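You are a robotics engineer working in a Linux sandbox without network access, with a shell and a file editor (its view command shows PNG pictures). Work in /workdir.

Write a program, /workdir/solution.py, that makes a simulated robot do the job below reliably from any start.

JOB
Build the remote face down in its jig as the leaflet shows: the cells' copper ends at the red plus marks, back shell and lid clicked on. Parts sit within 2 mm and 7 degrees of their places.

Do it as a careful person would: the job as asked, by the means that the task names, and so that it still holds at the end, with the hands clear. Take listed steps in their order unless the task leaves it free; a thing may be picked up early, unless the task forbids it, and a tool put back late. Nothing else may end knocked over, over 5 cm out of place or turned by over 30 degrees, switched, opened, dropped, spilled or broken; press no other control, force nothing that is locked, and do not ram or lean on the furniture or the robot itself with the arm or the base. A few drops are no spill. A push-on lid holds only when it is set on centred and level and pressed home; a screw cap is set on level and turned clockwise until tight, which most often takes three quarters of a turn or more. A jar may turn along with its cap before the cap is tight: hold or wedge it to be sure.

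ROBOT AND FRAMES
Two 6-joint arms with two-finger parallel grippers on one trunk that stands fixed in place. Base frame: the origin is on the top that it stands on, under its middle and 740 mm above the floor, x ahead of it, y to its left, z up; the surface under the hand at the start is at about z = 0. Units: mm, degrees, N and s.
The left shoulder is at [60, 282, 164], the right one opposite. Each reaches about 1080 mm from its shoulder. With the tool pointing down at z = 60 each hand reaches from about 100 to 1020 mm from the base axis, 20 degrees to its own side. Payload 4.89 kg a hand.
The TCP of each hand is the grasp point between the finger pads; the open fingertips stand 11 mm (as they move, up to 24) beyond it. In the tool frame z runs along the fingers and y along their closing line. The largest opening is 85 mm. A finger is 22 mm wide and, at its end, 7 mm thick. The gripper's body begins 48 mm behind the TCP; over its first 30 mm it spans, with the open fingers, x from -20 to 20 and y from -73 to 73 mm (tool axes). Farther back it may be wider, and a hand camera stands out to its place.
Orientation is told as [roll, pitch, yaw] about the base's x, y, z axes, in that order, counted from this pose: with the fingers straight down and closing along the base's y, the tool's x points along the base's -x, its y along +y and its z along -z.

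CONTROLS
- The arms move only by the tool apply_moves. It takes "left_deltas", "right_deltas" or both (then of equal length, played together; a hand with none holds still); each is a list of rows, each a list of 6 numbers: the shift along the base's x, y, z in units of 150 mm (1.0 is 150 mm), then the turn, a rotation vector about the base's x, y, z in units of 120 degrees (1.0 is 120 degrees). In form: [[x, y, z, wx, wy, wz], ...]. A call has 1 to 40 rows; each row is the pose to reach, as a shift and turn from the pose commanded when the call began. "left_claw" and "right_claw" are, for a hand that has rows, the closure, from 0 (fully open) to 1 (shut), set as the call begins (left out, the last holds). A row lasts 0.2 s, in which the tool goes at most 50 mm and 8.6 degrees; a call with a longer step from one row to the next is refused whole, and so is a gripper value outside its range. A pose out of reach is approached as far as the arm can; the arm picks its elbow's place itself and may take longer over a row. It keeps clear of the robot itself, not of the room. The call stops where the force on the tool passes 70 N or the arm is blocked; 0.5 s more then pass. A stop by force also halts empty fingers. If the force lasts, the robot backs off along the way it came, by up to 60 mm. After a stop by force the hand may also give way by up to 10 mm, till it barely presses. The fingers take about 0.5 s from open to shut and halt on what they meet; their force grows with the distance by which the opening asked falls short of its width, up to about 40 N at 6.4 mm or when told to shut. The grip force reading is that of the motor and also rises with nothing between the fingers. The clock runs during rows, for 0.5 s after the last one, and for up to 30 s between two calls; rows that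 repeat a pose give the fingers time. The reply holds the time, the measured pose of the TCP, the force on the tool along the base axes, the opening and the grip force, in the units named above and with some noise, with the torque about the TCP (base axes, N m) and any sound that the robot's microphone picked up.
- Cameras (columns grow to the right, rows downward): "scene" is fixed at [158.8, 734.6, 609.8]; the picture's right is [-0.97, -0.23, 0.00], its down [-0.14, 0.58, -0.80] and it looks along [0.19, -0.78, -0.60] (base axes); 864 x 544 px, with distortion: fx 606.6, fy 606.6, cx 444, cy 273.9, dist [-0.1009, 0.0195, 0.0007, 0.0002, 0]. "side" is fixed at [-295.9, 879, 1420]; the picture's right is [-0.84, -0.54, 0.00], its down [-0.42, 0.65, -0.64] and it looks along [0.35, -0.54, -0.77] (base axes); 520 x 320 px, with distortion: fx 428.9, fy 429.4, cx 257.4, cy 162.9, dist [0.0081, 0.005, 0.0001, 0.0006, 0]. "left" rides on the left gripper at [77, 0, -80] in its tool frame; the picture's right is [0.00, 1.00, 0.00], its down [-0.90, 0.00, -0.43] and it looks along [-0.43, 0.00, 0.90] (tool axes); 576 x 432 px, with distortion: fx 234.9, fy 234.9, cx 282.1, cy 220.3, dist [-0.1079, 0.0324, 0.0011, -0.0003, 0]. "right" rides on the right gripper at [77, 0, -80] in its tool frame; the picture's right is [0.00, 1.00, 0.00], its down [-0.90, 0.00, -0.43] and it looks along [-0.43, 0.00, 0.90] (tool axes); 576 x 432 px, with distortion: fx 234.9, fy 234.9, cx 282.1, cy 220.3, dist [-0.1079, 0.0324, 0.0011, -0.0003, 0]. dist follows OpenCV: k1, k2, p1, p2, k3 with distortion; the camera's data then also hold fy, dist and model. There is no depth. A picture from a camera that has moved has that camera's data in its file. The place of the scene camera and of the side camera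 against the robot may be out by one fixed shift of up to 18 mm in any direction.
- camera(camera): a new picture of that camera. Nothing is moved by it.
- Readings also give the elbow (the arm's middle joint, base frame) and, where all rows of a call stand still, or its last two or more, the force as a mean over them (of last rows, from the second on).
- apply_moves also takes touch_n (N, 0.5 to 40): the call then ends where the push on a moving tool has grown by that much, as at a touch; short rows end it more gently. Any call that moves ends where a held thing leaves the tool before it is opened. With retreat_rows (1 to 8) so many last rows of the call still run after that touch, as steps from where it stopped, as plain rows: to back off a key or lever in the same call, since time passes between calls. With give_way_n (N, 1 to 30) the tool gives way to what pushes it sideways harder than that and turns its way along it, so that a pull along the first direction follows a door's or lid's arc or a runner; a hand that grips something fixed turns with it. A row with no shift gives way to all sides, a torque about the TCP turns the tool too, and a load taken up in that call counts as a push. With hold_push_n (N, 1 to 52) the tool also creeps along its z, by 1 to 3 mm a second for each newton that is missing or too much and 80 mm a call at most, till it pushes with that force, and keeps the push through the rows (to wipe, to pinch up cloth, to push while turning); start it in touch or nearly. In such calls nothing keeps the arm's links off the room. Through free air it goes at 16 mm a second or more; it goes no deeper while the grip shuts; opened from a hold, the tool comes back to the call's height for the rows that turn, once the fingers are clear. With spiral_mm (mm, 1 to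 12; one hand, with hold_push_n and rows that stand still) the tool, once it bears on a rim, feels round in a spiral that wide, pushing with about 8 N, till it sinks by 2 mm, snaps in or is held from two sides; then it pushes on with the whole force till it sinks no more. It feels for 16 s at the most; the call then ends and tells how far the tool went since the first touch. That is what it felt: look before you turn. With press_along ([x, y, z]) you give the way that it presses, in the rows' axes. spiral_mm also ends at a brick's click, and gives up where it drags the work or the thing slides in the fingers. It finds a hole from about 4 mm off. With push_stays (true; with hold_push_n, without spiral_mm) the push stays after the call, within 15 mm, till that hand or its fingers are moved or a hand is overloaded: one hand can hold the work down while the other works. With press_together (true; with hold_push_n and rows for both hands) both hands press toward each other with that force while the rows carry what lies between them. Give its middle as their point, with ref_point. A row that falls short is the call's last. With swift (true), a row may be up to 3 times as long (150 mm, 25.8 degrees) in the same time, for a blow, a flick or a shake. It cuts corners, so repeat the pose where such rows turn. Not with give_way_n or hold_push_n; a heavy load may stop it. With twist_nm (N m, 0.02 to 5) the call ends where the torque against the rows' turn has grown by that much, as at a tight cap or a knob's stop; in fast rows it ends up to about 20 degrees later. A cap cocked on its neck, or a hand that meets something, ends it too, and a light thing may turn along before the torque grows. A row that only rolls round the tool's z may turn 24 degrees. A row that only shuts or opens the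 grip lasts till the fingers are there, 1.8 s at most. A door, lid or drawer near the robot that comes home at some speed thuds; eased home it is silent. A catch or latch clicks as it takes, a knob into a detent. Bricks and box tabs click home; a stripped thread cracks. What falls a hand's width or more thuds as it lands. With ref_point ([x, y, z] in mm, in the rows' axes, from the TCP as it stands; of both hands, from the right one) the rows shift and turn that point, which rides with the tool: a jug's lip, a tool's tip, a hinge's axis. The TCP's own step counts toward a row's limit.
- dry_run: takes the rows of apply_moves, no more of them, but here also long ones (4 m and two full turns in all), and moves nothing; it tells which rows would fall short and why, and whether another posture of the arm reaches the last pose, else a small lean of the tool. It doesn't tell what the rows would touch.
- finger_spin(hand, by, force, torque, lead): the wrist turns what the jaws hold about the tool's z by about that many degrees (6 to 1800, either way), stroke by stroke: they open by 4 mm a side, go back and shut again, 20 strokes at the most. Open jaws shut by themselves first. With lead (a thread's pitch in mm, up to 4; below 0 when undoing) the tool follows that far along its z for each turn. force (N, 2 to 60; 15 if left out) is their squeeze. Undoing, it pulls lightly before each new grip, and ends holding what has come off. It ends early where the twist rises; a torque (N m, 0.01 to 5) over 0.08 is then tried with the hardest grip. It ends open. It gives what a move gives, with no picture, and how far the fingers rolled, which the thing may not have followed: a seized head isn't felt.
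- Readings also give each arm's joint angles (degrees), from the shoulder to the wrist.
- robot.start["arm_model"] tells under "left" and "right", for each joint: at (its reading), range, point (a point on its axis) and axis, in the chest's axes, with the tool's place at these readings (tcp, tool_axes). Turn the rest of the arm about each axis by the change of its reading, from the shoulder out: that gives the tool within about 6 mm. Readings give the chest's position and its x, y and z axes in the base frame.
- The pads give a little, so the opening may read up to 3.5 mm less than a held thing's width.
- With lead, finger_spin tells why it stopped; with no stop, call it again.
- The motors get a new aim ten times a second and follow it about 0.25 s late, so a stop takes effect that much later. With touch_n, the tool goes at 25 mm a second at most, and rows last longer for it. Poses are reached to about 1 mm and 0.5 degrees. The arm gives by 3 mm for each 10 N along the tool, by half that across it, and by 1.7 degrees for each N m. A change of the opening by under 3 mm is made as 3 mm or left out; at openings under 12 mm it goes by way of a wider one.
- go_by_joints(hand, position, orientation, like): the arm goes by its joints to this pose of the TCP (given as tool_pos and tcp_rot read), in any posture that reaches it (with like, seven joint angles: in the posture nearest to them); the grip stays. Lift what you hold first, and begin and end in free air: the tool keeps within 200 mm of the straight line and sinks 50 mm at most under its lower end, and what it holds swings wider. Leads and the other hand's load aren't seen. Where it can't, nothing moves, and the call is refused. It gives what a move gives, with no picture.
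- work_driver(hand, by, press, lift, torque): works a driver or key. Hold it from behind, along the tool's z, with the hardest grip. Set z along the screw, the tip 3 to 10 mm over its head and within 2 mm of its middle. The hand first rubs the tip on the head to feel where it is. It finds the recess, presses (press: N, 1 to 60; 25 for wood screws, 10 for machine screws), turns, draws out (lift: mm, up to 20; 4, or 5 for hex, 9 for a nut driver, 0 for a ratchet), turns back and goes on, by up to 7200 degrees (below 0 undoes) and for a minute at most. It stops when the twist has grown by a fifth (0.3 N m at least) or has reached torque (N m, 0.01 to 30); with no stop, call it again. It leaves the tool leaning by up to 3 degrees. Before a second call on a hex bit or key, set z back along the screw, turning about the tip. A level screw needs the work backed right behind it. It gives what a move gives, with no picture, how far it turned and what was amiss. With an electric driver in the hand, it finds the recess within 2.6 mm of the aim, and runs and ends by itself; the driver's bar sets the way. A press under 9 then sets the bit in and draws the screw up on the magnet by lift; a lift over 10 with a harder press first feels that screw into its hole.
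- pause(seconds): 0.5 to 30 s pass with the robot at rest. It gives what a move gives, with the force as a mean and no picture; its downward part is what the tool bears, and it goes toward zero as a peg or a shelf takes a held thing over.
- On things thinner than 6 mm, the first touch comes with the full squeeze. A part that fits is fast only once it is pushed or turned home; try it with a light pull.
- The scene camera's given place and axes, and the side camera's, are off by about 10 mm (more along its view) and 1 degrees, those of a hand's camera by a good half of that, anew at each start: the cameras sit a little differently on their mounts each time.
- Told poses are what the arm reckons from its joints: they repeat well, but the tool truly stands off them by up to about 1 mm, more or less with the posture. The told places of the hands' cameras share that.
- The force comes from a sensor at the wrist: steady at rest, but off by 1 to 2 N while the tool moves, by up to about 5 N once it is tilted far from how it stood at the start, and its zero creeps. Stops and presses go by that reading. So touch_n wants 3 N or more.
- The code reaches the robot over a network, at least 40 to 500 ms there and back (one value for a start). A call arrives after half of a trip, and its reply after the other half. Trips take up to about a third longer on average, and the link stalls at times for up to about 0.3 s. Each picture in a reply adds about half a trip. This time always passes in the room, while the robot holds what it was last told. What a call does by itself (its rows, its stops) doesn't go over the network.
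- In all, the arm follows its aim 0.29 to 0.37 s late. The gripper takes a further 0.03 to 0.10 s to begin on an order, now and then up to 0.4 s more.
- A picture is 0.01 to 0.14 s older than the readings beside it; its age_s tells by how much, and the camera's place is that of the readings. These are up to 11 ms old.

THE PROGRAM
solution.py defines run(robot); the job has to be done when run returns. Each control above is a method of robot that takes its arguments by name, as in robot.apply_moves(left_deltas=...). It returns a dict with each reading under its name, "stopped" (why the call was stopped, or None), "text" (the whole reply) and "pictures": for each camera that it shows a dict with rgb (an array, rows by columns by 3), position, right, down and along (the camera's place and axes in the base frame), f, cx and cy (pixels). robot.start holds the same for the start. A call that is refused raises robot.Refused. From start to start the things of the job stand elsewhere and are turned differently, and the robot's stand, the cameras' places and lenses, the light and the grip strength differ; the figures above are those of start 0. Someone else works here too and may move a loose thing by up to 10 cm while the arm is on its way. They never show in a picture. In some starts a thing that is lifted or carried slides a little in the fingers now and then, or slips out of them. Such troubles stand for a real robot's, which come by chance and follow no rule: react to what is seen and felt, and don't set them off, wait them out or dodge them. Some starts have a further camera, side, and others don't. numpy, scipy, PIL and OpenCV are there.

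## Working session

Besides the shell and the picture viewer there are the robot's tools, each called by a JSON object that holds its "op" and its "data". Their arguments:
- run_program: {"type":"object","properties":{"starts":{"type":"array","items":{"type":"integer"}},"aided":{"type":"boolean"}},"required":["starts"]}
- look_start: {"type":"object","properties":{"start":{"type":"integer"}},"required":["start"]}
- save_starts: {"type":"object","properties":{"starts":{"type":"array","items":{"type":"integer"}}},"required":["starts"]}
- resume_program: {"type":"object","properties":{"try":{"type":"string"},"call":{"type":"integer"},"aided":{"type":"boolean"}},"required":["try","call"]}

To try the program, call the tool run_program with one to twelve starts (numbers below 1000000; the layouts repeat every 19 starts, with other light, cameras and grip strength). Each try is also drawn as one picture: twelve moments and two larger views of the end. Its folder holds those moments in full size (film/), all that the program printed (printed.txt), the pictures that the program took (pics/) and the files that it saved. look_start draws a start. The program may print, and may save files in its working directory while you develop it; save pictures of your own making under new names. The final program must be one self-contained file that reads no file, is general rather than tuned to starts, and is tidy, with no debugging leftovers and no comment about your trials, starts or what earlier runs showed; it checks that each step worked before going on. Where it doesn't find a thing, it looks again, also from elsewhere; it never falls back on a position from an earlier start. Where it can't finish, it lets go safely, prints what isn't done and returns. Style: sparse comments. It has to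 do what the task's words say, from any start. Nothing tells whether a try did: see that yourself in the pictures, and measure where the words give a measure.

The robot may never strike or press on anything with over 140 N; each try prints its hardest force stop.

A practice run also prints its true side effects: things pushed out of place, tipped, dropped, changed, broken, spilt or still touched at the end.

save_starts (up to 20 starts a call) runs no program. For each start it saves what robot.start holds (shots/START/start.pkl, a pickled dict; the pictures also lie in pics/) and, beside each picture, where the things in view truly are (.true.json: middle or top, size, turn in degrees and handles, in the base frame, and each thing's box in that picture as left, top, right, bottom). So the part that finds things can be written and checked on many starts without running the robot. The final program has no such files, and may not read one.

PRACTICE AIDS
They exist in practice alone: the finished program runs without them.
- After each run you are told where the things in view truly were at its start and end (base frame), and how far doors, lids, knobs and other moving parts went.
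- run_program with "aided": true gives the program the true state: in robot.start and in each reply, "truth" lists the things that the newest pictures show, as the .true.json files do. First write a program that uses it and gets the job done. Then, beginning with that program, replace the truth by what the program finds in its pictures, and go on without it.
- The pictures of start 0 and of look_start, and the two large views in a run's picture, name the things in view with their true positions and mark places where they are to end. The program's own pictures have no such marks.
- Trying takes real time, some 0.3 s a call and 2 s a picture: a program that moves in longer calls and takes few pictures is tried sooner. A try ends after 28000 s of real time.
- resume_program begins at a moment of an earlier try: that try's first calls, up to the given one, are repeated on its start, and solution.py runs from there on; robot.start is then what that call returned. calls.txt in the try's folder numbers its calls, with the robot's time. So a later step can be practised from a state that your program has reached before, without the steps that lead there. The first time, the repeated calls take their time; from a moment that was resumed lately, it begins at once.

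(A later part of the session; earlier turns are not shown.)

```bash
cd /workdir; sed -n 1,420p src/p5_task.py
```

```text
# ---------------------------------------------------------------- the job

def note(*words):
    pass


PUT, HAND_OVER, TURN_OVER, DRAG = 'put', 'hand over', 'turn over', 'drag'


class Grip:
    """A tool pose in a part's frame, the part's width there, and how far under it the jaws are told to shut."""

    def __init__(self, tips, width, squeeze, cost, use):
        self.tool = backed(tips, tip_reach(width))
        self.width, self.squeeze, self.cost, self.use = width, squeeze, cost, use
        self.on_table = use in (HAND_OVER, TURN_OVER)

    def squared(self, held):
        """A part's pose in the tool's frame once the jaws have centred it and turned it their way."""
        return twist(untwist(held @ self.tool) * [1, 0, 1, 0, 1, 0]) @ inv(self.tool)


def top_grips(tips, width, squeeze=7.0, sidestep=0.0, cost=0.0, use=PUT):
    """Upright grips and, for places that the arm can't reach upright, leaning ones."""
    grips = []
    for flip, lean in itertools.product((0, 180), (0, 15, -15, 26, -26, 36)):
        rise = abs(np.tan(np.radians(lean))) * (PAD_HALF - sidestep)
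        leaning = tips @ pose(yaw=flip) @ tool_at(sidestep * np.sign(lean), 0, rise, 0, lean)
        grips.append(Grip(leaning, width, squeeze, cost + 40 * abs(lean), use))
    return grips


def pokes(step, T):
    """Ways to set the shut fingertips on top of a part, however it lies."""
    x, y, _ = apply(T, [step.press_x or step.model.middle[0], 0, step.model.middle[2]])
    top = apply(T, step.model.corners)[:, 2].max()
    return [grip for yaw in (0, 45, 90, 135) for grip in top_grips(inv(T) @ pose(x, y, top, yaw), 0.0, sidestep=8, use=DRAG)]


def end_grips(model):
    """Grips on the ends of a thin part that lies flat; they leave its upper half free."""
    return [Grip(pose(-up * model.high[0], 0, 4.5 - PAD_HALF, pitch=90 * up) @ tool_at(0, 0, 0, 90 + 90 * up),
                 2 * model.high[1], 4.0, 0, HAND_OVER) for up in (1, -1)]


def turning_grips(model):
    """Grips on an end of a part that lies upside down; the more they lean, the farther it can be turned."""
    grips = []
    for quarter, lean in itertools.product(range(4), (-30, -15, 0)):
        length, width = model.high[quarter % 2], 2 * model.high[1 - quarter % 2]
        corner = pose(z=model.high[2]) @ UPSIDE_DOWN @ pose(yaw=90 * quarter) @ tool_at(-0.75 * length, 0, lean / 30, 0, lean)
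        grips.append(Grip(corner @ pose(-PAD_HALF), width, 5.0, 30 * (30 + lean + width - 2 * model.high[:2].min()), TURN_OVER))
    return grips


class Step:
    """A part's seat in the jig and its grips.

    Counted from the seat, the part meets its guides at the height `entry` and is within them under `inside`.
    With a lead it comes down that far beside its seat, to pass the window.
    """

    def __init__(self, model, seat, grips, entry, inside, press_x=0.0, lead=0.0, clicks=False):
        self.model, self.seat, self.grips = model, seat, grips
        self.entry, self.inside, self.press_x, self.lead, self.clicks = entry, inside, press_x, lead, clicks


CELL_GRIPS = top_grips(pose(z=-2.3), 10.5, sidestep=8)
STEPS = [
    Step(DISPLAY, pose(45, 0, 11), top_grips(pose(), 34, 4) + top_grips(pose(yaw=90), 36, 4, cost=400), 3.0, 1.0),
    Step(BUTTON, pose(9, 0, 11),
         top_grips(pose(-4, 0, -0.6), 28, 4) + top_grips(pose(0, 0, -0.6, 90), 13, 4, cost=700), 4.0, 2.0, -4),
    Step(MAT, pose(-31.2, 0, 11), top_grips(pose(z=-1), 38, 4) + top_grips(pose(0, 0, -1, 90), 50, 4, cost=400), 3.0, 1.0),
    Step(WINDOW, pose(74, 0, 11), top_grips(pose(0, 0, 6, 90), 4.6) + end_grips(WINDOW), 5.0, 3.0),
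    Step(BOARD, pose(-1, 0, 16.1),
         [grip for yaw in (0, 45, 90, 135) for grip in top_grips(pose(3, 0, 3.2, yaw), 12, cost=3 * yaw)], 3.9, 1.2, 3),
    Step(BACK, pose(0, 0, 16), top_grips(pose(5, 0, 5), 50.4), 6.5, 2.3, 5, lead=1.8, clicks=True),
    Step(PLATE, pose(-68.05, 0, 21), top_grips(pose(0, 0, 4.8, 90), 3) + end_grips(PLATE), 5.7, 2.6),
    Step(CELL, pose(-44, 9.5, 26.25), CELL_GRIPS, 9.5, 7.5),
    Step(CELL, pose(-44, -9.5, 26.25, 180), CELL_GRIPS, 9.5, 7.5),
    Step(LID, pose(-46.4, 0, 24.3),
         top_grips(pose(z=3), 50.2) + top_grips(pose(0, 0, 5.5, 90), 60, cost=900), 4.0, 2.6, clicks=True),
]
NUDGES = [(0, 0), (0.8, 0), (-0.8, 0), (0, 0.8), (0, -0.8)]
PLUS_MARK = [(8 + x, y, -5.2) for x, y in 1.5 * compass(4)]
ATTEMPTS, PATIENCE = 20, 800.0
SUNK, SEATED = -1.7, 1.3
OPEN_TABLE = np.array([405.0, 0, 0])
DRAG_LENGTH = 45.0
TURNING_LEAN = 80.0
WRIST_SAG = 1.3

# Where the camera is held over the bench, on the hand's own side: x, y, height and yaw.
OVERVIEWS = [(320, 260, 350, 0), (320, 120, 330, 0), (320, 200, 300, -60)]
SWEEP = [(330, y, 230, -90) for y in (0, 150, 300, 440)] + [(330, 400, 350, -90)]
CLOSE_SWEEP = [(x, y, 190, yaw) for x, yaw in ((230, -45), (370, -125), (530, -90)) for y in range(-40, 600, 125)]


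class Job:
    def __init__(self, robot):
        self.link = Link(robot)
        self.room = Room([self.link.base(name) for name in ('left', 'right')], self.things)
        self.left, self.right = (Hand(self.link, self.room, name) for name in ('left', 'right'))
        self.left.other, self.right.other = self.right, self.left
        self.hand = None
        self.jig = {}
        self.places = {}
        self.stands = []
        self.disturbed = False
        self.misses = []
        self.setbacks = []
        self.placed = []

    def use(self, hand):
        if hand is not self.hand:
            hand.other.travel(hand.other.rest, FULL_OPENING)
            self.hand = hand

    def look(self, tag):
        return self.hand.look()

    def work(self):
        """The jig and the parts in it, each with its pose in the jig."""
        return [(JIG, pose())] + [(step.model, step.seat) for step in self.placed]

    def screens(self):
        return [(model, self.jig[self.hand] @ at) for model, at in self.work()]

    def things(self):
        """What a carried part has to pass over, as boxes with their frames."""
        waiting = [step.model.footprint(self.places[step]) for step in STEPS[len(self.placed) + 1:] if step in self.places]
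        return [(model.boxes, T) for model, T in self.screens()] + waiting

    # ---- getting to know the bench

    def survey(self):
        for hand in (self.left, self.right):
            hand.move(shifted(hand.tool, z=max(0.0, 340 - hand.tool[2, 3])), 40)
            hand.move(tool_at(380, 250 * hand.side, 340), 40)
        views = []
        for hand in (self.right, self.left):
            self.use(hand)
            self.calibrate()
            views += self.sweep(SWEEP)
        self.room.leaflet, self.room.leaflet_boxes = find_leaflet(views), LEAFLET.boxes
        note('room', self.room.leaflet, self.room.left, self.room.right, self.room.front)
        for step in sorted(STEPS, key=lambda step: (step.model in (WINDOW, PLATE), -np.prod(step.model.high - step.model.low))):
            self.spot(step, views)
        self.stands = [(np.array([[-70, 70, -70, 70, 0, STANDS_Z]]), pose(*T[:2, 3])) for T in self.places.values() if T[2, 3] > 10]

    def sweep(self, lookouts):
        hand, views = self.hand, []
        for x, y, height, yaw in lookouts:
            goal = hand.looking_at(np.array([x, y * hand.side, 0]), height, yaw * hand.side)
            route = hand.route(goal, opening=FULL_OPENING)
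            if hand.reaches(FULL_OPENING, route):
                hand.follow(route, FULL_OPENING)
                views.append(self.look('low'))
                if height > 300:
                    self.room.widen(views[-1])
        return views

    def calibrate(self):
        """Finds the jig, and from three views of it how the camera sits on the hand."""
        hand = self.hand
        for lookout in OVERVIEWS:
            score, jig = max(map(find_jig, self.sweep([lookout])), key=first, default=(0, None))
            note('overview', score, jig)
            if score < RECOGNISED:
                continue
            views = []
            for yaw, lean, distance in ((0, CAMERA_LEAN, 175), (70 * hand.side, 0, 165), (-70 * hand.side, 0, 165)):
                hand.travel(hand.looking_at(jig[:3, 3] * [1, 1, 0], distance, yaw, lean))
                views.append(self.look('calib'))
            scores, poses = zip(*map(find_jig, views))
            note('close', np.array(scores), *poses)
            if min(scores) > RECOGNISED and max(turn_between(T, poses[0]) for T in poses) < 10:
                self.jig[hand], quality = fit_mount(hand, views, poses)
                note('calib', hand.name, self.jig[hand], quality, untwist(inv(NOMINAL_MOUNT) @ hand.mount))
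                if quality > 0.4:
                    return
                hand.mount = NOMINAL_MOUNT
        raise Stuck('the jig was not found')

    # ---- finding a part

    def doubts(self, step):
        mistakable = {JIG: 0.2, step.model: 2.0}
        return ([(model, T, mistakable.get(model, 0.02)) for model, T in self.screens()]
                + [(other.model, T, 2.0 if other.model is step.model else 0.8) for other, T in self.places.items() if other is not step]
                + [(step.model, T, 0.25) for T in self.misses])

    def spot(self, step, views):
        """Looks for the part in these views and notes its place."""
        score, T, view = recognise(step.model, views, self.doubts(step))
        note('spot', step.model.name, score, T)
        if score > RECOGNISED - 0.1:
            others = [other for other in views if other is not view and other.shows(step.model, T)]
            self.places[step] = settle_on(step.model, T, [view] + others[:2])[1]
            note('at', self.places[step], len(others))
        return step in self.places

    def find(self, step, near=None):
        """Looks round the place where the part was, and then all over the bench."""
        if near is not None:
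            x, y = near[:2, 3]
            if y * self.hand.side < -150:
                self.use(self.hand.other)
            x, y = np.clip(x, 300, 400), min(y * self.hand.side, 480)
            if self.spot(step, self.sweep([(x, y - 100, 230, -90), (x, y, 230, -90)])):
                return
        for lookouts in (SWEEP, CLOSE_SWEEP):
            for hand in (self.hand, self.hand.other):
                self.use(hand)
                if self.spot(step, self.sweep(lookouts)):
                    return
        self.misses = []
        raise Lost('it is nowhere to be seen')

    def locate(self, step, views):
        """Updates the part's place from close views; returns those views that show it there."""
        model, before = step.model, self.places.pop(step)
        score, T, _ = recognise(model, views[-1:], self.doubts(step), [before])
        note('seen', score, T)
        if score < RECOGNISED - 0.3:
            self.misses.append(before)
            self.find(step, before)
            return []
        score, T = settle_on(model, T, views[-1:], self.screens())
        if len(views) > 1:
            pair = [views[-1], max(views[:-1], key=lambda view: norm((view.camera - views[-1].camera)[:3, 3]))]
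            joint, U = max(settle_on(model, T, pair, self.screens(), self.disturbed),
                           settle_on(model, before, pair, self.screens()), key=first)
            note('joint', joint, score)
            T, views = (U, views) if joint > max(score - 0.33, RECOGNISED - 0.1) else (T, views[-1:])
        self.places[step] = T
        note('part', T, len(views))
        return views

    # ---- taking a part

    def meeting_pose(self, hand):
        return tool_at(375, 20 * hand.side, 90, -90 * hand.side, -45)

    def off_seat(self, step, T):
        """How far the part is from its seat, and by how much it is turned from it."""
        seat = self.jig[self.hand] @ step.seat
        return norm(T[:2, 3] - seat[:2, 3]), turn_between(step.model.nearest(T, seat), seat)

    def failures(self, T):
        """The hands and widths of the grips that have failed on the part at this place."""
        return [(hand, grip.width) for hand, grip, place in self.setbacks if norm(place[:2, 3] - T[:2, 3]) < 10]

    def options(self, step, T, views):
        """Yields the ways to take the part or, where that keeps failing, to drag it."""
        failures = self.failures(T)
        widths = [width for _, width in failures]
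        distance, turn = self.off_seat(step, T)
        reluctance = -500 if distance < 2.5 and turn < 8 and not failures else 2200 - 900 * np.count_nonzero(widths)
        grips = turning_grips(step.model) if step.model.posture(T) == OVERTURNED else step.grips
        aliases = [U for U in step.model.aliases(T) if not (views and step.model.lies_flat(U) and cramped(U, views[0]))]
        ways = list(itertools.product(grips, aliases)) + [(grip, T) for grip in pokes(step, T)]
        for hand, (grip, U) in itertools.product((self.left, self.right), ways):
            take, seat = U @ grip.tool, self.jig[hand] @ step.seat
            if take[2, 2] > -0.6:
                continue
            put = {PUT: seat @ grip.tool, HAND_OVER: self.meeting_pose(hand)}.get(grip.use, take)
            room = min(hand.clearance(shifted(V, z=z), grip.width + 14, hand.other.rest) for V in (take, put) for z in (0, 40))
            if room > 0 and self.obstruction(inv(self.jig[hand]) @ take, grip.width) < self.slack(step.model, U, grip):
                cost = (grip.cost + 200 * (hand is not self.hand) + 20 * max(0, 15 - room) + 2 * turn_between(U, seat)
                        + abs(hand.wrist_turn(take)) + abs(hand.wrist_turn(put)) + reluctance * (grip.use == DRAG)
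                        + 400 * widths.count(grip.width) + 150 * failures.count((hand, grip.width)))
                yield cost, hand, grip, U, take, put

    def choose(self, step, T, views):
        """Picks a hand and a grip; returns the grip and the part's pose, renamed if it is alike both ways round."""
        for _, hand, grip, U, take, put in sorted(self.options(step, T, views), key=first)[:25]:
            self.use(hand)
            opening = grip.width + 16
            if hand.reaches(opening, hand.route(take, opening=opening), hand.route(put, take, opening=grip.width)):
                hand.grip = grip
                note('chose', hand.name, grip.width, grip.cost, grip.use)
                return grip, U
        self.misses = [miss for miss in self.misses if norm((miss - T)[:2, 3]) > 15] + [self.places.pop(step)]
        raise Stuck('no hand reaches it')

    def step_aside(self, take, target):
        """Takes the camera to where it sees the target from another side than it does from the grip."""
        hand, yaw, narrow = self.hand, split_turn(take)[0], self.hand.grip.width + 16
        places = [tool_at(*take[:3, 3], yaw + turn) for turn in (70, -70, 40, -40)]
        places += [hand.looking_at(target, 150, yaw + turn, lean) for lean in (0, -20) for turn in (70, -70, 40, -40, 120, -120)]
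        for U, opening in itertools.product(map(hand.raised, places), (FULL_OPENING, narrow)):
            if hand.clearance(U, opening) > 3 and hand.reaches(opening, hand.route(U, opening=opening), hand.route(take, U, opening=narrow)):
                return hand.travel(U, opening)
        return hand.travel(hand.raised(take), narrow)

    def examine(self, step):
        """Looks at the part from two sides and ends with the open fingers over it."""
        model, views = step.model, []
        if step not in self.places:
            self.find(step)
        for _ in range(6):
            grip, T = self.choose(step, self.places[step], views)
            views = [view for view in views if view.hand is self.hand]
            if not views:
                self.step_aside(T @ grip.tool, apply(T, model.middle))
                views = self.locate(step, [self.look('aside')])
                U = model.nearest(self.places[step], T)
                if not views or model.lies_flat(T) or norm(apply(U - T, model.middle)[:2]) > 6 or turn_between(U, T) > 50:
                    continue
            self.hand.travel(self.over(model, T, grip), grip.width + 16)
            views = self.locate(step, views + [self.look('hover')])
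            U = model.nearest(self.places[step], T)
            if len(views) > 1 and norm(U[:3, 3] - T[:3, 3]) < 5 and turn_between(U, T) < 12:
                return grip, U, views
        raise Stuck('it does not stay in one place')

    @staticmethod
    def headroom(model, T, grip):
        """How far the fingertips are under the part's top when they hold it."""
        tips = apply(T @ grip.tool, [[x, y * grip.width / 2, tip_reach(grip.width)] for x in (-11, 11) for y in (-1, 1)])
        return apply(T, model.corners)[:, 2].max() - tips[:, 2].min()

    def over(self, model, T, grip):
        """The tool pose from which the fingers come down on the part."""
        take = T @ grip.tool
        along_pads = np.array([0, 0, 1]) - take[2, 1] * take[:3, 1]
        height = self.headroom(model, T, grip) + max(9, 36 - apply(T, model.corners)[:, 2].max())
        return shifted(take, *height * along_pads / along_pads[2])

    def slack(self, model, T, grip):
        """By how much the fingers may stop short of a grip and still hold the part."""
        return 0.33 * self.headroom(model, T, grip) if grip.use != DRAG else np.inf

    def pick(self, model, T, grip):
        hand = self.hand
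        if tilt_of(T) < 3 or model is CELL and abs(T[2, 0]) < 0.1:
            T = levelled(T)
        if grip.use == HAND_OVER and abs(T[2, 0]) > 0.97:
            T = at_rest(model, T, pose(z=T[2, 3] + model.middle[2] * T[2, 2], pitch=-90 * np.sign(T[2, 0])), T[:3, 3] + [0, 0, 1e4])
        take = T @ grip.tool
        hand.travel(self.over(model, T, grip), grip.width + 12)
        if hand.feel(shifted(take, z=-2 * grip.on_table), 5, opening=grip.width + 6):
            note('touched on the way down', hand.tool[2, 3] - take[2, 3], self.slack(model, T, grip))
            if hand.tool[2, 3] - take[2, 3] > self.slack(model, T, grip) + grip.on_table:
                raise Stuck('something is in the way of the fingers')
        if not self.close_on(model, T):
            raise Stuck('the fingers did not get it')

    def drag(self, model, T, grip, motion):
        """Moves the part along with a light push of the shut fingertips on its top."""
        hand, top = self.hand, T @ grip.tool
        hand.travel(self.over(model, T, grip), 0)
        if not hand.feel(shifted(top, z=apply(T, model.middle)[2] - apply(T, model.corners)[:, 2].max() - 3), 4, 2):
            raise Stuck('it is not under the fingers')
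        goal = motion @ hand.tool
        goal[2, 3] = hand.tool[2, 3]
        hand.joggle((1.2,), 3, hand.between(hand.tool, goal, 2, 3), touch_n=15)
        note('dragged', untwist(inv(goal) @ hand.tool))
        hand.move(shifted(hand.tool, z=13), 8)

    def drag_clear(self, step, T, grip, views):
        """Drags a part that can't be gripped where it lies toward the open table."""
        inward, top = OPEN_TABLE - T[:3, 3], T @ grip.tool

        def merit(way):
            return sum(bareness(step.model, T, view, way) for view in views) + 0.03 * way @ inward / max(norm(inward), 100)
        in_vain = sum(width == 0 for _, width in self.failures(T))
        for way in sorted(np.c_[compass(16), np.zeros(16)], key=merit, reverse=True)[2 * in_vain % 8:]:
            motion = pose(*DRAG_LENGTH * way)
            if self.hand.clearance(motion @ top, 0) > 3 and self.hand.reaches(FULL_OPENING, [top, motion @ top]):
                note('drag', motion)
                self.drag(step.model, T, grip, motion)
                self.places[step] = self.landing(step.model, motion @ T)
                return
        raise Stuck('there is no room to drag it')

    def landing(self, model, T):
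        """Where a part that is let go at T is to be expected."""
        U = model.grounded(T)
        points = np.vstack([model.corners, model.edges[:, :3]])
        return shifted(U, z=self.lift_over_work(apply(inv(self.jig[self.hand]) @ U, points)))

    def bare_spots(self):
        """Places on the open table, the freest first."""
        taken = np.array([T[:3, 3] for _, T in self.things() + self.stands])
        spots = [OPEN_TABLE + [x, y, 0] for x in (-30, 0, 30) for y in range(-90, 91, 30)]
        return sorted(spots, key=lambda spot: 0.5 * spot[0] - norm(taken - spot).min())

    def parking_poses(self, hand):
        """Tool poses that have the held part on bare table, the best first."""
        (model, held), poses = hand.load, []
        tool = tool_at(0, 0, 0, split_turn(hand.tool)[0]) if hand.grip.on_table else hand.tool
        for (rank, spot), turn in itertools.product(enumerate(self.bare_spots()), range(-90, 91, 30)):
            part = pose(yaw=turn) @ tool @ held
            T = model.grounded(shifted(part, *spot - apply(part, model.middle))) @ inv(held)
            room = min(hand.clearance(U, hand.grip.width + 16) for U in (T, hand.raised(T)))
            if room > 0:
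                overlap = lift_over(hand.underside(T), self.things() + self.stands, 12)
                poses.append((3 * overlap + rank + abs(turn) / 10 + max(0, 30 - room), T))
        return [T for _, T in sorted(poses, key=first)]

    def set_down(self, hand):
        """Puts what the hand holds on bare table or, failing that, right where it is; returns the part's pose."""
        model, held = hand.load
        for T in self.parking_poses(hand)[:25]:
            route = hand.route(hand.raised(T))
            if hand.reaches(FULL_OPENING, route, [T]):
                hand.follow(route)
                break
        hand.feel(shifted(model.grounded(hand.tool @ held), z=-8) @ inv(held), 5)
        T = hand.tool @ held
        hand.release()
        return T

    def turning_poses(self):
        """Poses with the tool nearly level and as low as it can be, the best first."""
        hand, poses = self.hand, []
```

```bash
cd /workdir; sed -n 420,710p src/p5_task.py
```

```text
        hand, poses = self.hand, []
        for (rank, spot), yaw in itertools.product(enumerate(self.bare_spots()), range(-180, 180, 15)):
            T = tool_at(*spot, yaw, TURNING_LEAN)
            points = hand.underside(T)
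            T = shifted(T, z=2 + max(-points[:, 2].min(), lift_over(points, self.things() + self.stands, 5)))
            room = min(hand.clearance(T), hand.clearance(hand.raised(T)))
            if room > 0:
                poses.append((T[2, 3] + 0.5 * rank + 0.3 * max(0, 20 - room), T))
        return [T for _, T in sorted(poses, key=first)]

    def turn_over(self, step):
        """Swings the held part up past the vertical and lets it tip onto its right side."""
        hand, (model, held) = self.hand, self.hand.load
        for T in self.turning_poses()[:12]:
            route = hand.route(shifted(T, z=12))
            if hand.reaches(FULL_OPENING, route, [T]):
                hand.follow(route)
                hand.feel(T, 8)
                note('turning', T @ DOWN, hand.tool @ held)
                hand.play([hand.tool] * 5, hand.grip.width + 12)
                hand.load = None
                self.places[step] = model.grounded(pose(*apply(T @ held, model.middle), yaw_of(T @ pose(pitch=70) @ held)))
                return hand.move(shifted(hand.tool, z=40), 10)
        self.places[step] = self.set_down(hand)
        raise Stuck('there is no room to turn it over')

    def close_on(self, model, T):
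        """Shuts the fingers on the part; tells whether they have it."""
        hand, grip = self.hand, self.hand.grip
        hand.open_to(max(0.0, grip.width - grip.squeeze))
        note('grip', untwist(inv(T @ grip.tool) @ hand.tool), hand.opening, hand.read('finger_force'), hand.read('ft_force'))
        hand.load = (model, grip.squared(inv(hand.tool) @ T)) if hand.holding else None
        return hand.holding

    def watch_load(self, view):
        """Notes how the part has slid in the fingers; of the plate too little shows for that."""
        model, held = self.hand.load
        if not self.hand.holding:
            raise Stuck('it slipped out of the fingers')
        if model is not PLATE:
            self.hand.load = model, track(model, held, view)
        note('held', untwist(self.hand.load[1] @ inv(held)), self.hand.opening)

    def hand_over(self, step):
        """The other hand takes the part by its top."""
        giver, taker, model = self.hand, self.hand.other, step.model
        giver.travel(self.meeting_pose(giver))
        self.watch_load(self.look('offered'))
        giver_tool = self.jig[taker] @ inv(self.jig[giver]) @ giver.tool
        T = giver_tool @ giver.load[1] @ pose(z=-WRIST_SAG)
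        grip = max((g for g in step.grips if not g.cost and g.use == PUT), key=lambda g: -(T @ g.tool)[0, 0])
        self.hand, views = taker, []
        taker.travel(backed(T @ grip.tool, 110), grip.width + 16)
        for distance, roll in ((40, 45), (16, 0)):
            taker.move(backed(T @ grip.tool, distance) @ pose(yaw=roll * taker.side))
            views.append(self.look('taking'))
        T, _ = fit_edges(model, T, views, [1.5, 1.5, 0.01, 2, 2, 2], [(finger_model(giver.opening), giver_tool)], T)
        note('offered', untwist(inv(giver_tool @ giver.load[1]) @ T), _)
        taker.grip = grip
        for depth in (0.0, 2.3):
            taker.move(backed(T @ grip.tool, 9), opening=grip.width + 12)
            taker.feel(backed(T @ grip.tool, -0.7 - depth), 5, opening=grip.width + 6)
            if self.close_on(model, T @ pose(z=-depth)):
                break
        else:
            raise Stuck('the other hand did not get it')
        giver.open_to(giver.opening + 8)
        giver.load = None
        taker.move(backed(taker.tool, 40), 8)
        giver.move(backed(giver.tool, 80))
        giver.travel(giver.rest, FULL_OPENING)
        self.watch_load(self.look('lifted'))

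    # ---- putting it in

    def see_jig(self, view):
        hand = self.hand
        model, at = next((item for item in self.work() if item[0] is BACK), (JIG, pose()))
        screens = [screen for screen in self.screens() if screen[0] is not model] + [(hand.load[0], hand.tool @ hand.load[1])]
        T, _ = fit_edges(model, self.jig[hand] @ at, [view], [0.7, 0.7, 0.3, 0.1, 0.1, 0.3], screens)
        note('jig', untwist(inv(self.jig[hand]) @ T @ inv(at)), _)
        return T @ inv(at)

    def read_mark(self, step):
        """Turns a cell's seat so that its copper end comes to the plus mark."""
        view = self.look('marks')

        def redness(seat):
            return view.sample(view.likeness('red', 0.7), self.jig[self.hand] @ seat, PLUS_MARK).mean()
        note('marks', redness(step.seat), redness(CELL.half_turned(step.seat, 'yaw')))
        step.seat = max((step.seat, CELL.half_turned(step.seat, 'yaw')), key=redness)

    def lift_over_work(self, points):
        """How far the points, told in the jig's frame, have to be raised to clear the work."""
        return lift_over(points, [(model.boxes, at) for model, at in self.work()])

    def obstruction(self, tool, width):
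        """The same for the fingers at a tool pose."""
        if norm(tool[:2, 3]) > 170:
            return 0.0
        soles = [(x, side * (width / 2 + y), tip_reach(width) - rise) for side in (1, -1)
                 for half, thick, rise in ((PAD_HALF, PAD_THICK, 0), (8, 13.5, 4.5))
                 for x in np.linspace(-half, half, 12) for y in np.arange(0.5, thick + 2, 1.0)]
        return self.lift_over_work(apply(tool, soles))

    def put(self, step):
        """Lowers the part into its guides and lets go; one that won't go in is set down to be taken afresh."""
        hand = self.hand

        def tool(jig, height, x=0.0, y=0.0):
            return jig @ shifted(step.seat, x, y, height) @ inv(hand.load[1])

        def caught():
            note('down', let_go, untwist(inv(jig @ step.seat) @ hand.tool @ hand.load[1]), hand.read('ft_force'))
            return (inv(jig @ step.seat) @ hand.tool @ hand.load[1])[2, 3] > max(let_go + 1.1, step.inside)
        for x, y in NUDGES:
            hand.travel(tool(self.jig[hand], max(step.entry, self.obstruction(tool(pose(), 0), hand.grip.width)) + 7))
            view = self.look('over')
            self.watch_load(view)
            jig = self.see_jig(view)
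            let_go = self.obstruction(tool(pose(), 0), hand.grip.width)
            hand.move(tool(jig, max(step.entry, let_go) + 2.5, x + step.lead, y))
            if step.lead and not hand.feel(tool(jig, step.entry - 1.7, x + step.lead, y), 5, 1.5):
                hand.feel(tool(jig, step.entry - 1.7, x, y), 5, 1.5)
            hand.feel(tool(jig, let_go - 0.7 * (let_go == 0), x, y), 7, 1.5)
            if caught():
                hand.joggle((1.0, 1.8), 3.5)
            if not caught():
                self.places[step] = jig @ step.seat
                return hand.release()
        self.places[step] = self.set_down(hand)
        raise Stuck('it does not go in')

    def fingertips(self, step, T, height):
        """The pose of the shut fingers over the part's top."""
        return tool_at(*apply(T, [step.press_x, 0, step.model.high[2]]) + [0, 0, tip_reach(0) + height], split_turn(self.hand.tool)[0])

    def press(self, step, force):
        """Presses on the part; tells how far it then stands proud of its seat."""
        hand, seat = self.hand, self.jig[self.hand] @ step.seat
        hand.move(self.fingertips(step, seat, 7), opening=0)
        touched = hand.feel(self.fingertips(step, seat, -2 - 0.4 * force), force, 2)
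        note('press', force, touched, hand.tool[2, 3] - self.fingertips(step, seat, 0)[2, 3], hand.read('ft_force'))
        return hand.tool[2, 3] - self.fingertips(step, seat, 0)[2, 3] if touched else -np.inf

    def clicked(self, step):
        return step.clicks and self.link.clicks > 0

    def finish(self, step):
        """Presses the part home, and checks by touch, sound and sight that it sits as it should."""
        hand, seat = self.hand, self.jig[self.hand] @ step.seat
        hand.move(self.fingertips(step, seat, 13))
        height = self.press(step, 8)
        if height >= SEATED and not step.clicks:
            height = self.press(step, 8)
        if step.clicks and -2 < height < 3:
            for force in (25, 40):
                if not self.clicked(step):
                    height = self.press(step, force)
            if not self.clicked(step):
                hand.play([hand.tool] * 25, hold_push_n=50)
                note('held push', hand.tool[2, 3] - self.fingertips(step, seat, 0)[2, 3], hand.read('ft_force'))
                hand.play([shifted(hand.tool, z=15)] * 2)
        hand.move(self.fingertips(step, seat, 13))
        hand.move(hand.raised(hand.tool), opening=FULL_OPENING)
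        _, quality = fit_edges(step.model, seat, [self.look('pressed')], [1, 1, 0.5, 1, 1, 2], self.screens())
        note('pressed', untwist(inv(seat) @ _), quality)
        if self.clicked(step) or SUNK < height < (0.8 if step.clicks else SEATED) and quality > 0.22:
            return
        if step.model is PLATE and height > SUNK and hand.grip.use == PUT:
            self.pick(PLATE, shifted(seat, z=1.4), hand.grip)
            self.places[step] = self.set_down(hand)
        elif step.model is PLATE:
            del self.places[step]
        raise Stuck('it does not sit in its place')

    def left_in_bay(self, step):
        """Tells whether the plate has left the fingers over its seat; there it shows too little and has to be felt for."""
        return (step.model is PLATE and step in self.places and not self.hand.load
                and all(self.off_seat(step, T)[0] < 20 for T in (self.places[step], self.hand.tool)))

    def back_off(self, step):
        """Brings the hands clear after a mishap."""
        hand = self.hand
        if hand.other.load:
            self.hand = hand.other
            hand.load = None
            hand.open_to(hand.opening + 6)
            hand.move(backed(hand.tool, 60), 8)
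            hand.travel(hand.rest, FULL_OPENING)
            hand = self.hand
        if hand.load and (self.clicked(step) or not hand.holding):
            self.places[step] = self.landing(step.model, hand.tool @ hand.load[1])
            hand.load = None
        if not hand.load:
            hand.open_to(min(FULL_OPENING, hand.opening + 4))
        hand.play(hand.between(hand.tool, hand.raised(hand.tool), 8))

    def attempt(self, step):
        """One go at a step; tells whether the part is in."""
        model = step.model
        if self.left_in_bay(step):
            self.finish(step)
            return True
        if not self.hand.load:
            grip, T, views = self.examine(step)
            if grip.use == DRAG:
                return self.shove(step, T, grip, views)
            self.pick(model, T, grip)
            self.hand.move(self.hand.raised(self.hand.tool), 8)
            self.watch_load(self.look('lifted'))
        if self.hand.grip.use == TURN_OVER:
            self.turn_over(step)
            return False
        if self.hand.grip.use == HAND_OVER:
            self.hand_over(step)
        self.put(step)
        self.finish(step)
        return True

    def shove(self, step, T, grip, views):
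        """Drags the part onto its seat if that is near, or else into the open; tells whether it is in."""
        distance, turn = self.off_seat(step, T)
        if distance > 25 or turn > 45 or len(self.failures(T)) > 3:
            self.drag_clear(step, T, grip, views)
            self.setbacks.append((self.hand, grip, T))
            return False
        seat = self.jig[self.hand] @ step.seat
        self.drag(step.model, T, grip, levelled(seat) @ inv(levelled(step.model.nearest(T, seat))))
        self.places[step] = seat
        self.finish(step)
        return True

    def assemble(self, step):
        self.misses, self.setbacks, self.link.clicks = [], [], 0
        reason, began = None, self.link.readings['time']
        for attempt in range(ATTEMPTS):
            self.disturbed = attempt > 0
            try:
                if reason:
                    self.back_off(step)
                if self.clicked(step) or self.attempt(step):
                    return
            except MISHAPS as trouble:
                note('TROUBLE', trouble)
                self.look('trouble')
                if step in self.places and self.hand.grip:
                    self.setbacks.append((self.hand, self.hand.grip, self.places[step]))
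                reason, before = trouble, reason
                if isinstance(reason, Lost) and isinstance(before, Lost) or self.link.readings['time'] > began + PATIENCE:
                    break
        raise Stuck(f'{step.model.name}: {reason}')

    def build(self):
        for step in STEPS[len(self.placed):]:
            note('==', step.model.name)
            if step.model is CELL:
                self.read_mark(step)
            self.assemble(step)
            self.placed.append(step)
            self.places.pop(step, None)

    def withdraw(self):
        """Sets down what a hand still holds and takes the hands away."""
        for hand in (self.left, self.right):
            if hand.load:
                with contextlib.suppress(Stuck):
                    self.set_down(hand)
            else:
                hand.open_to(min(FULL_OPENING, hand.opening + 4))
        for hand in (self.left, self.right):
            hand.travel(hand.rest)

    def run(self):
        try:
            self.survey()
            self.build()
        except MISHAPS as trouble:
            note('GAVE UP', trouble)
            print(f'Not done ({trouble}):', ', '.join(step.model.name for step in STEPS[len(self.placed):]))
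        try:
            self.withdraw()
        except Stuck as trouble:
            print(f'The hands could not be taken away: {trouble}')


def run(robot):
    Job(robot).run()
```

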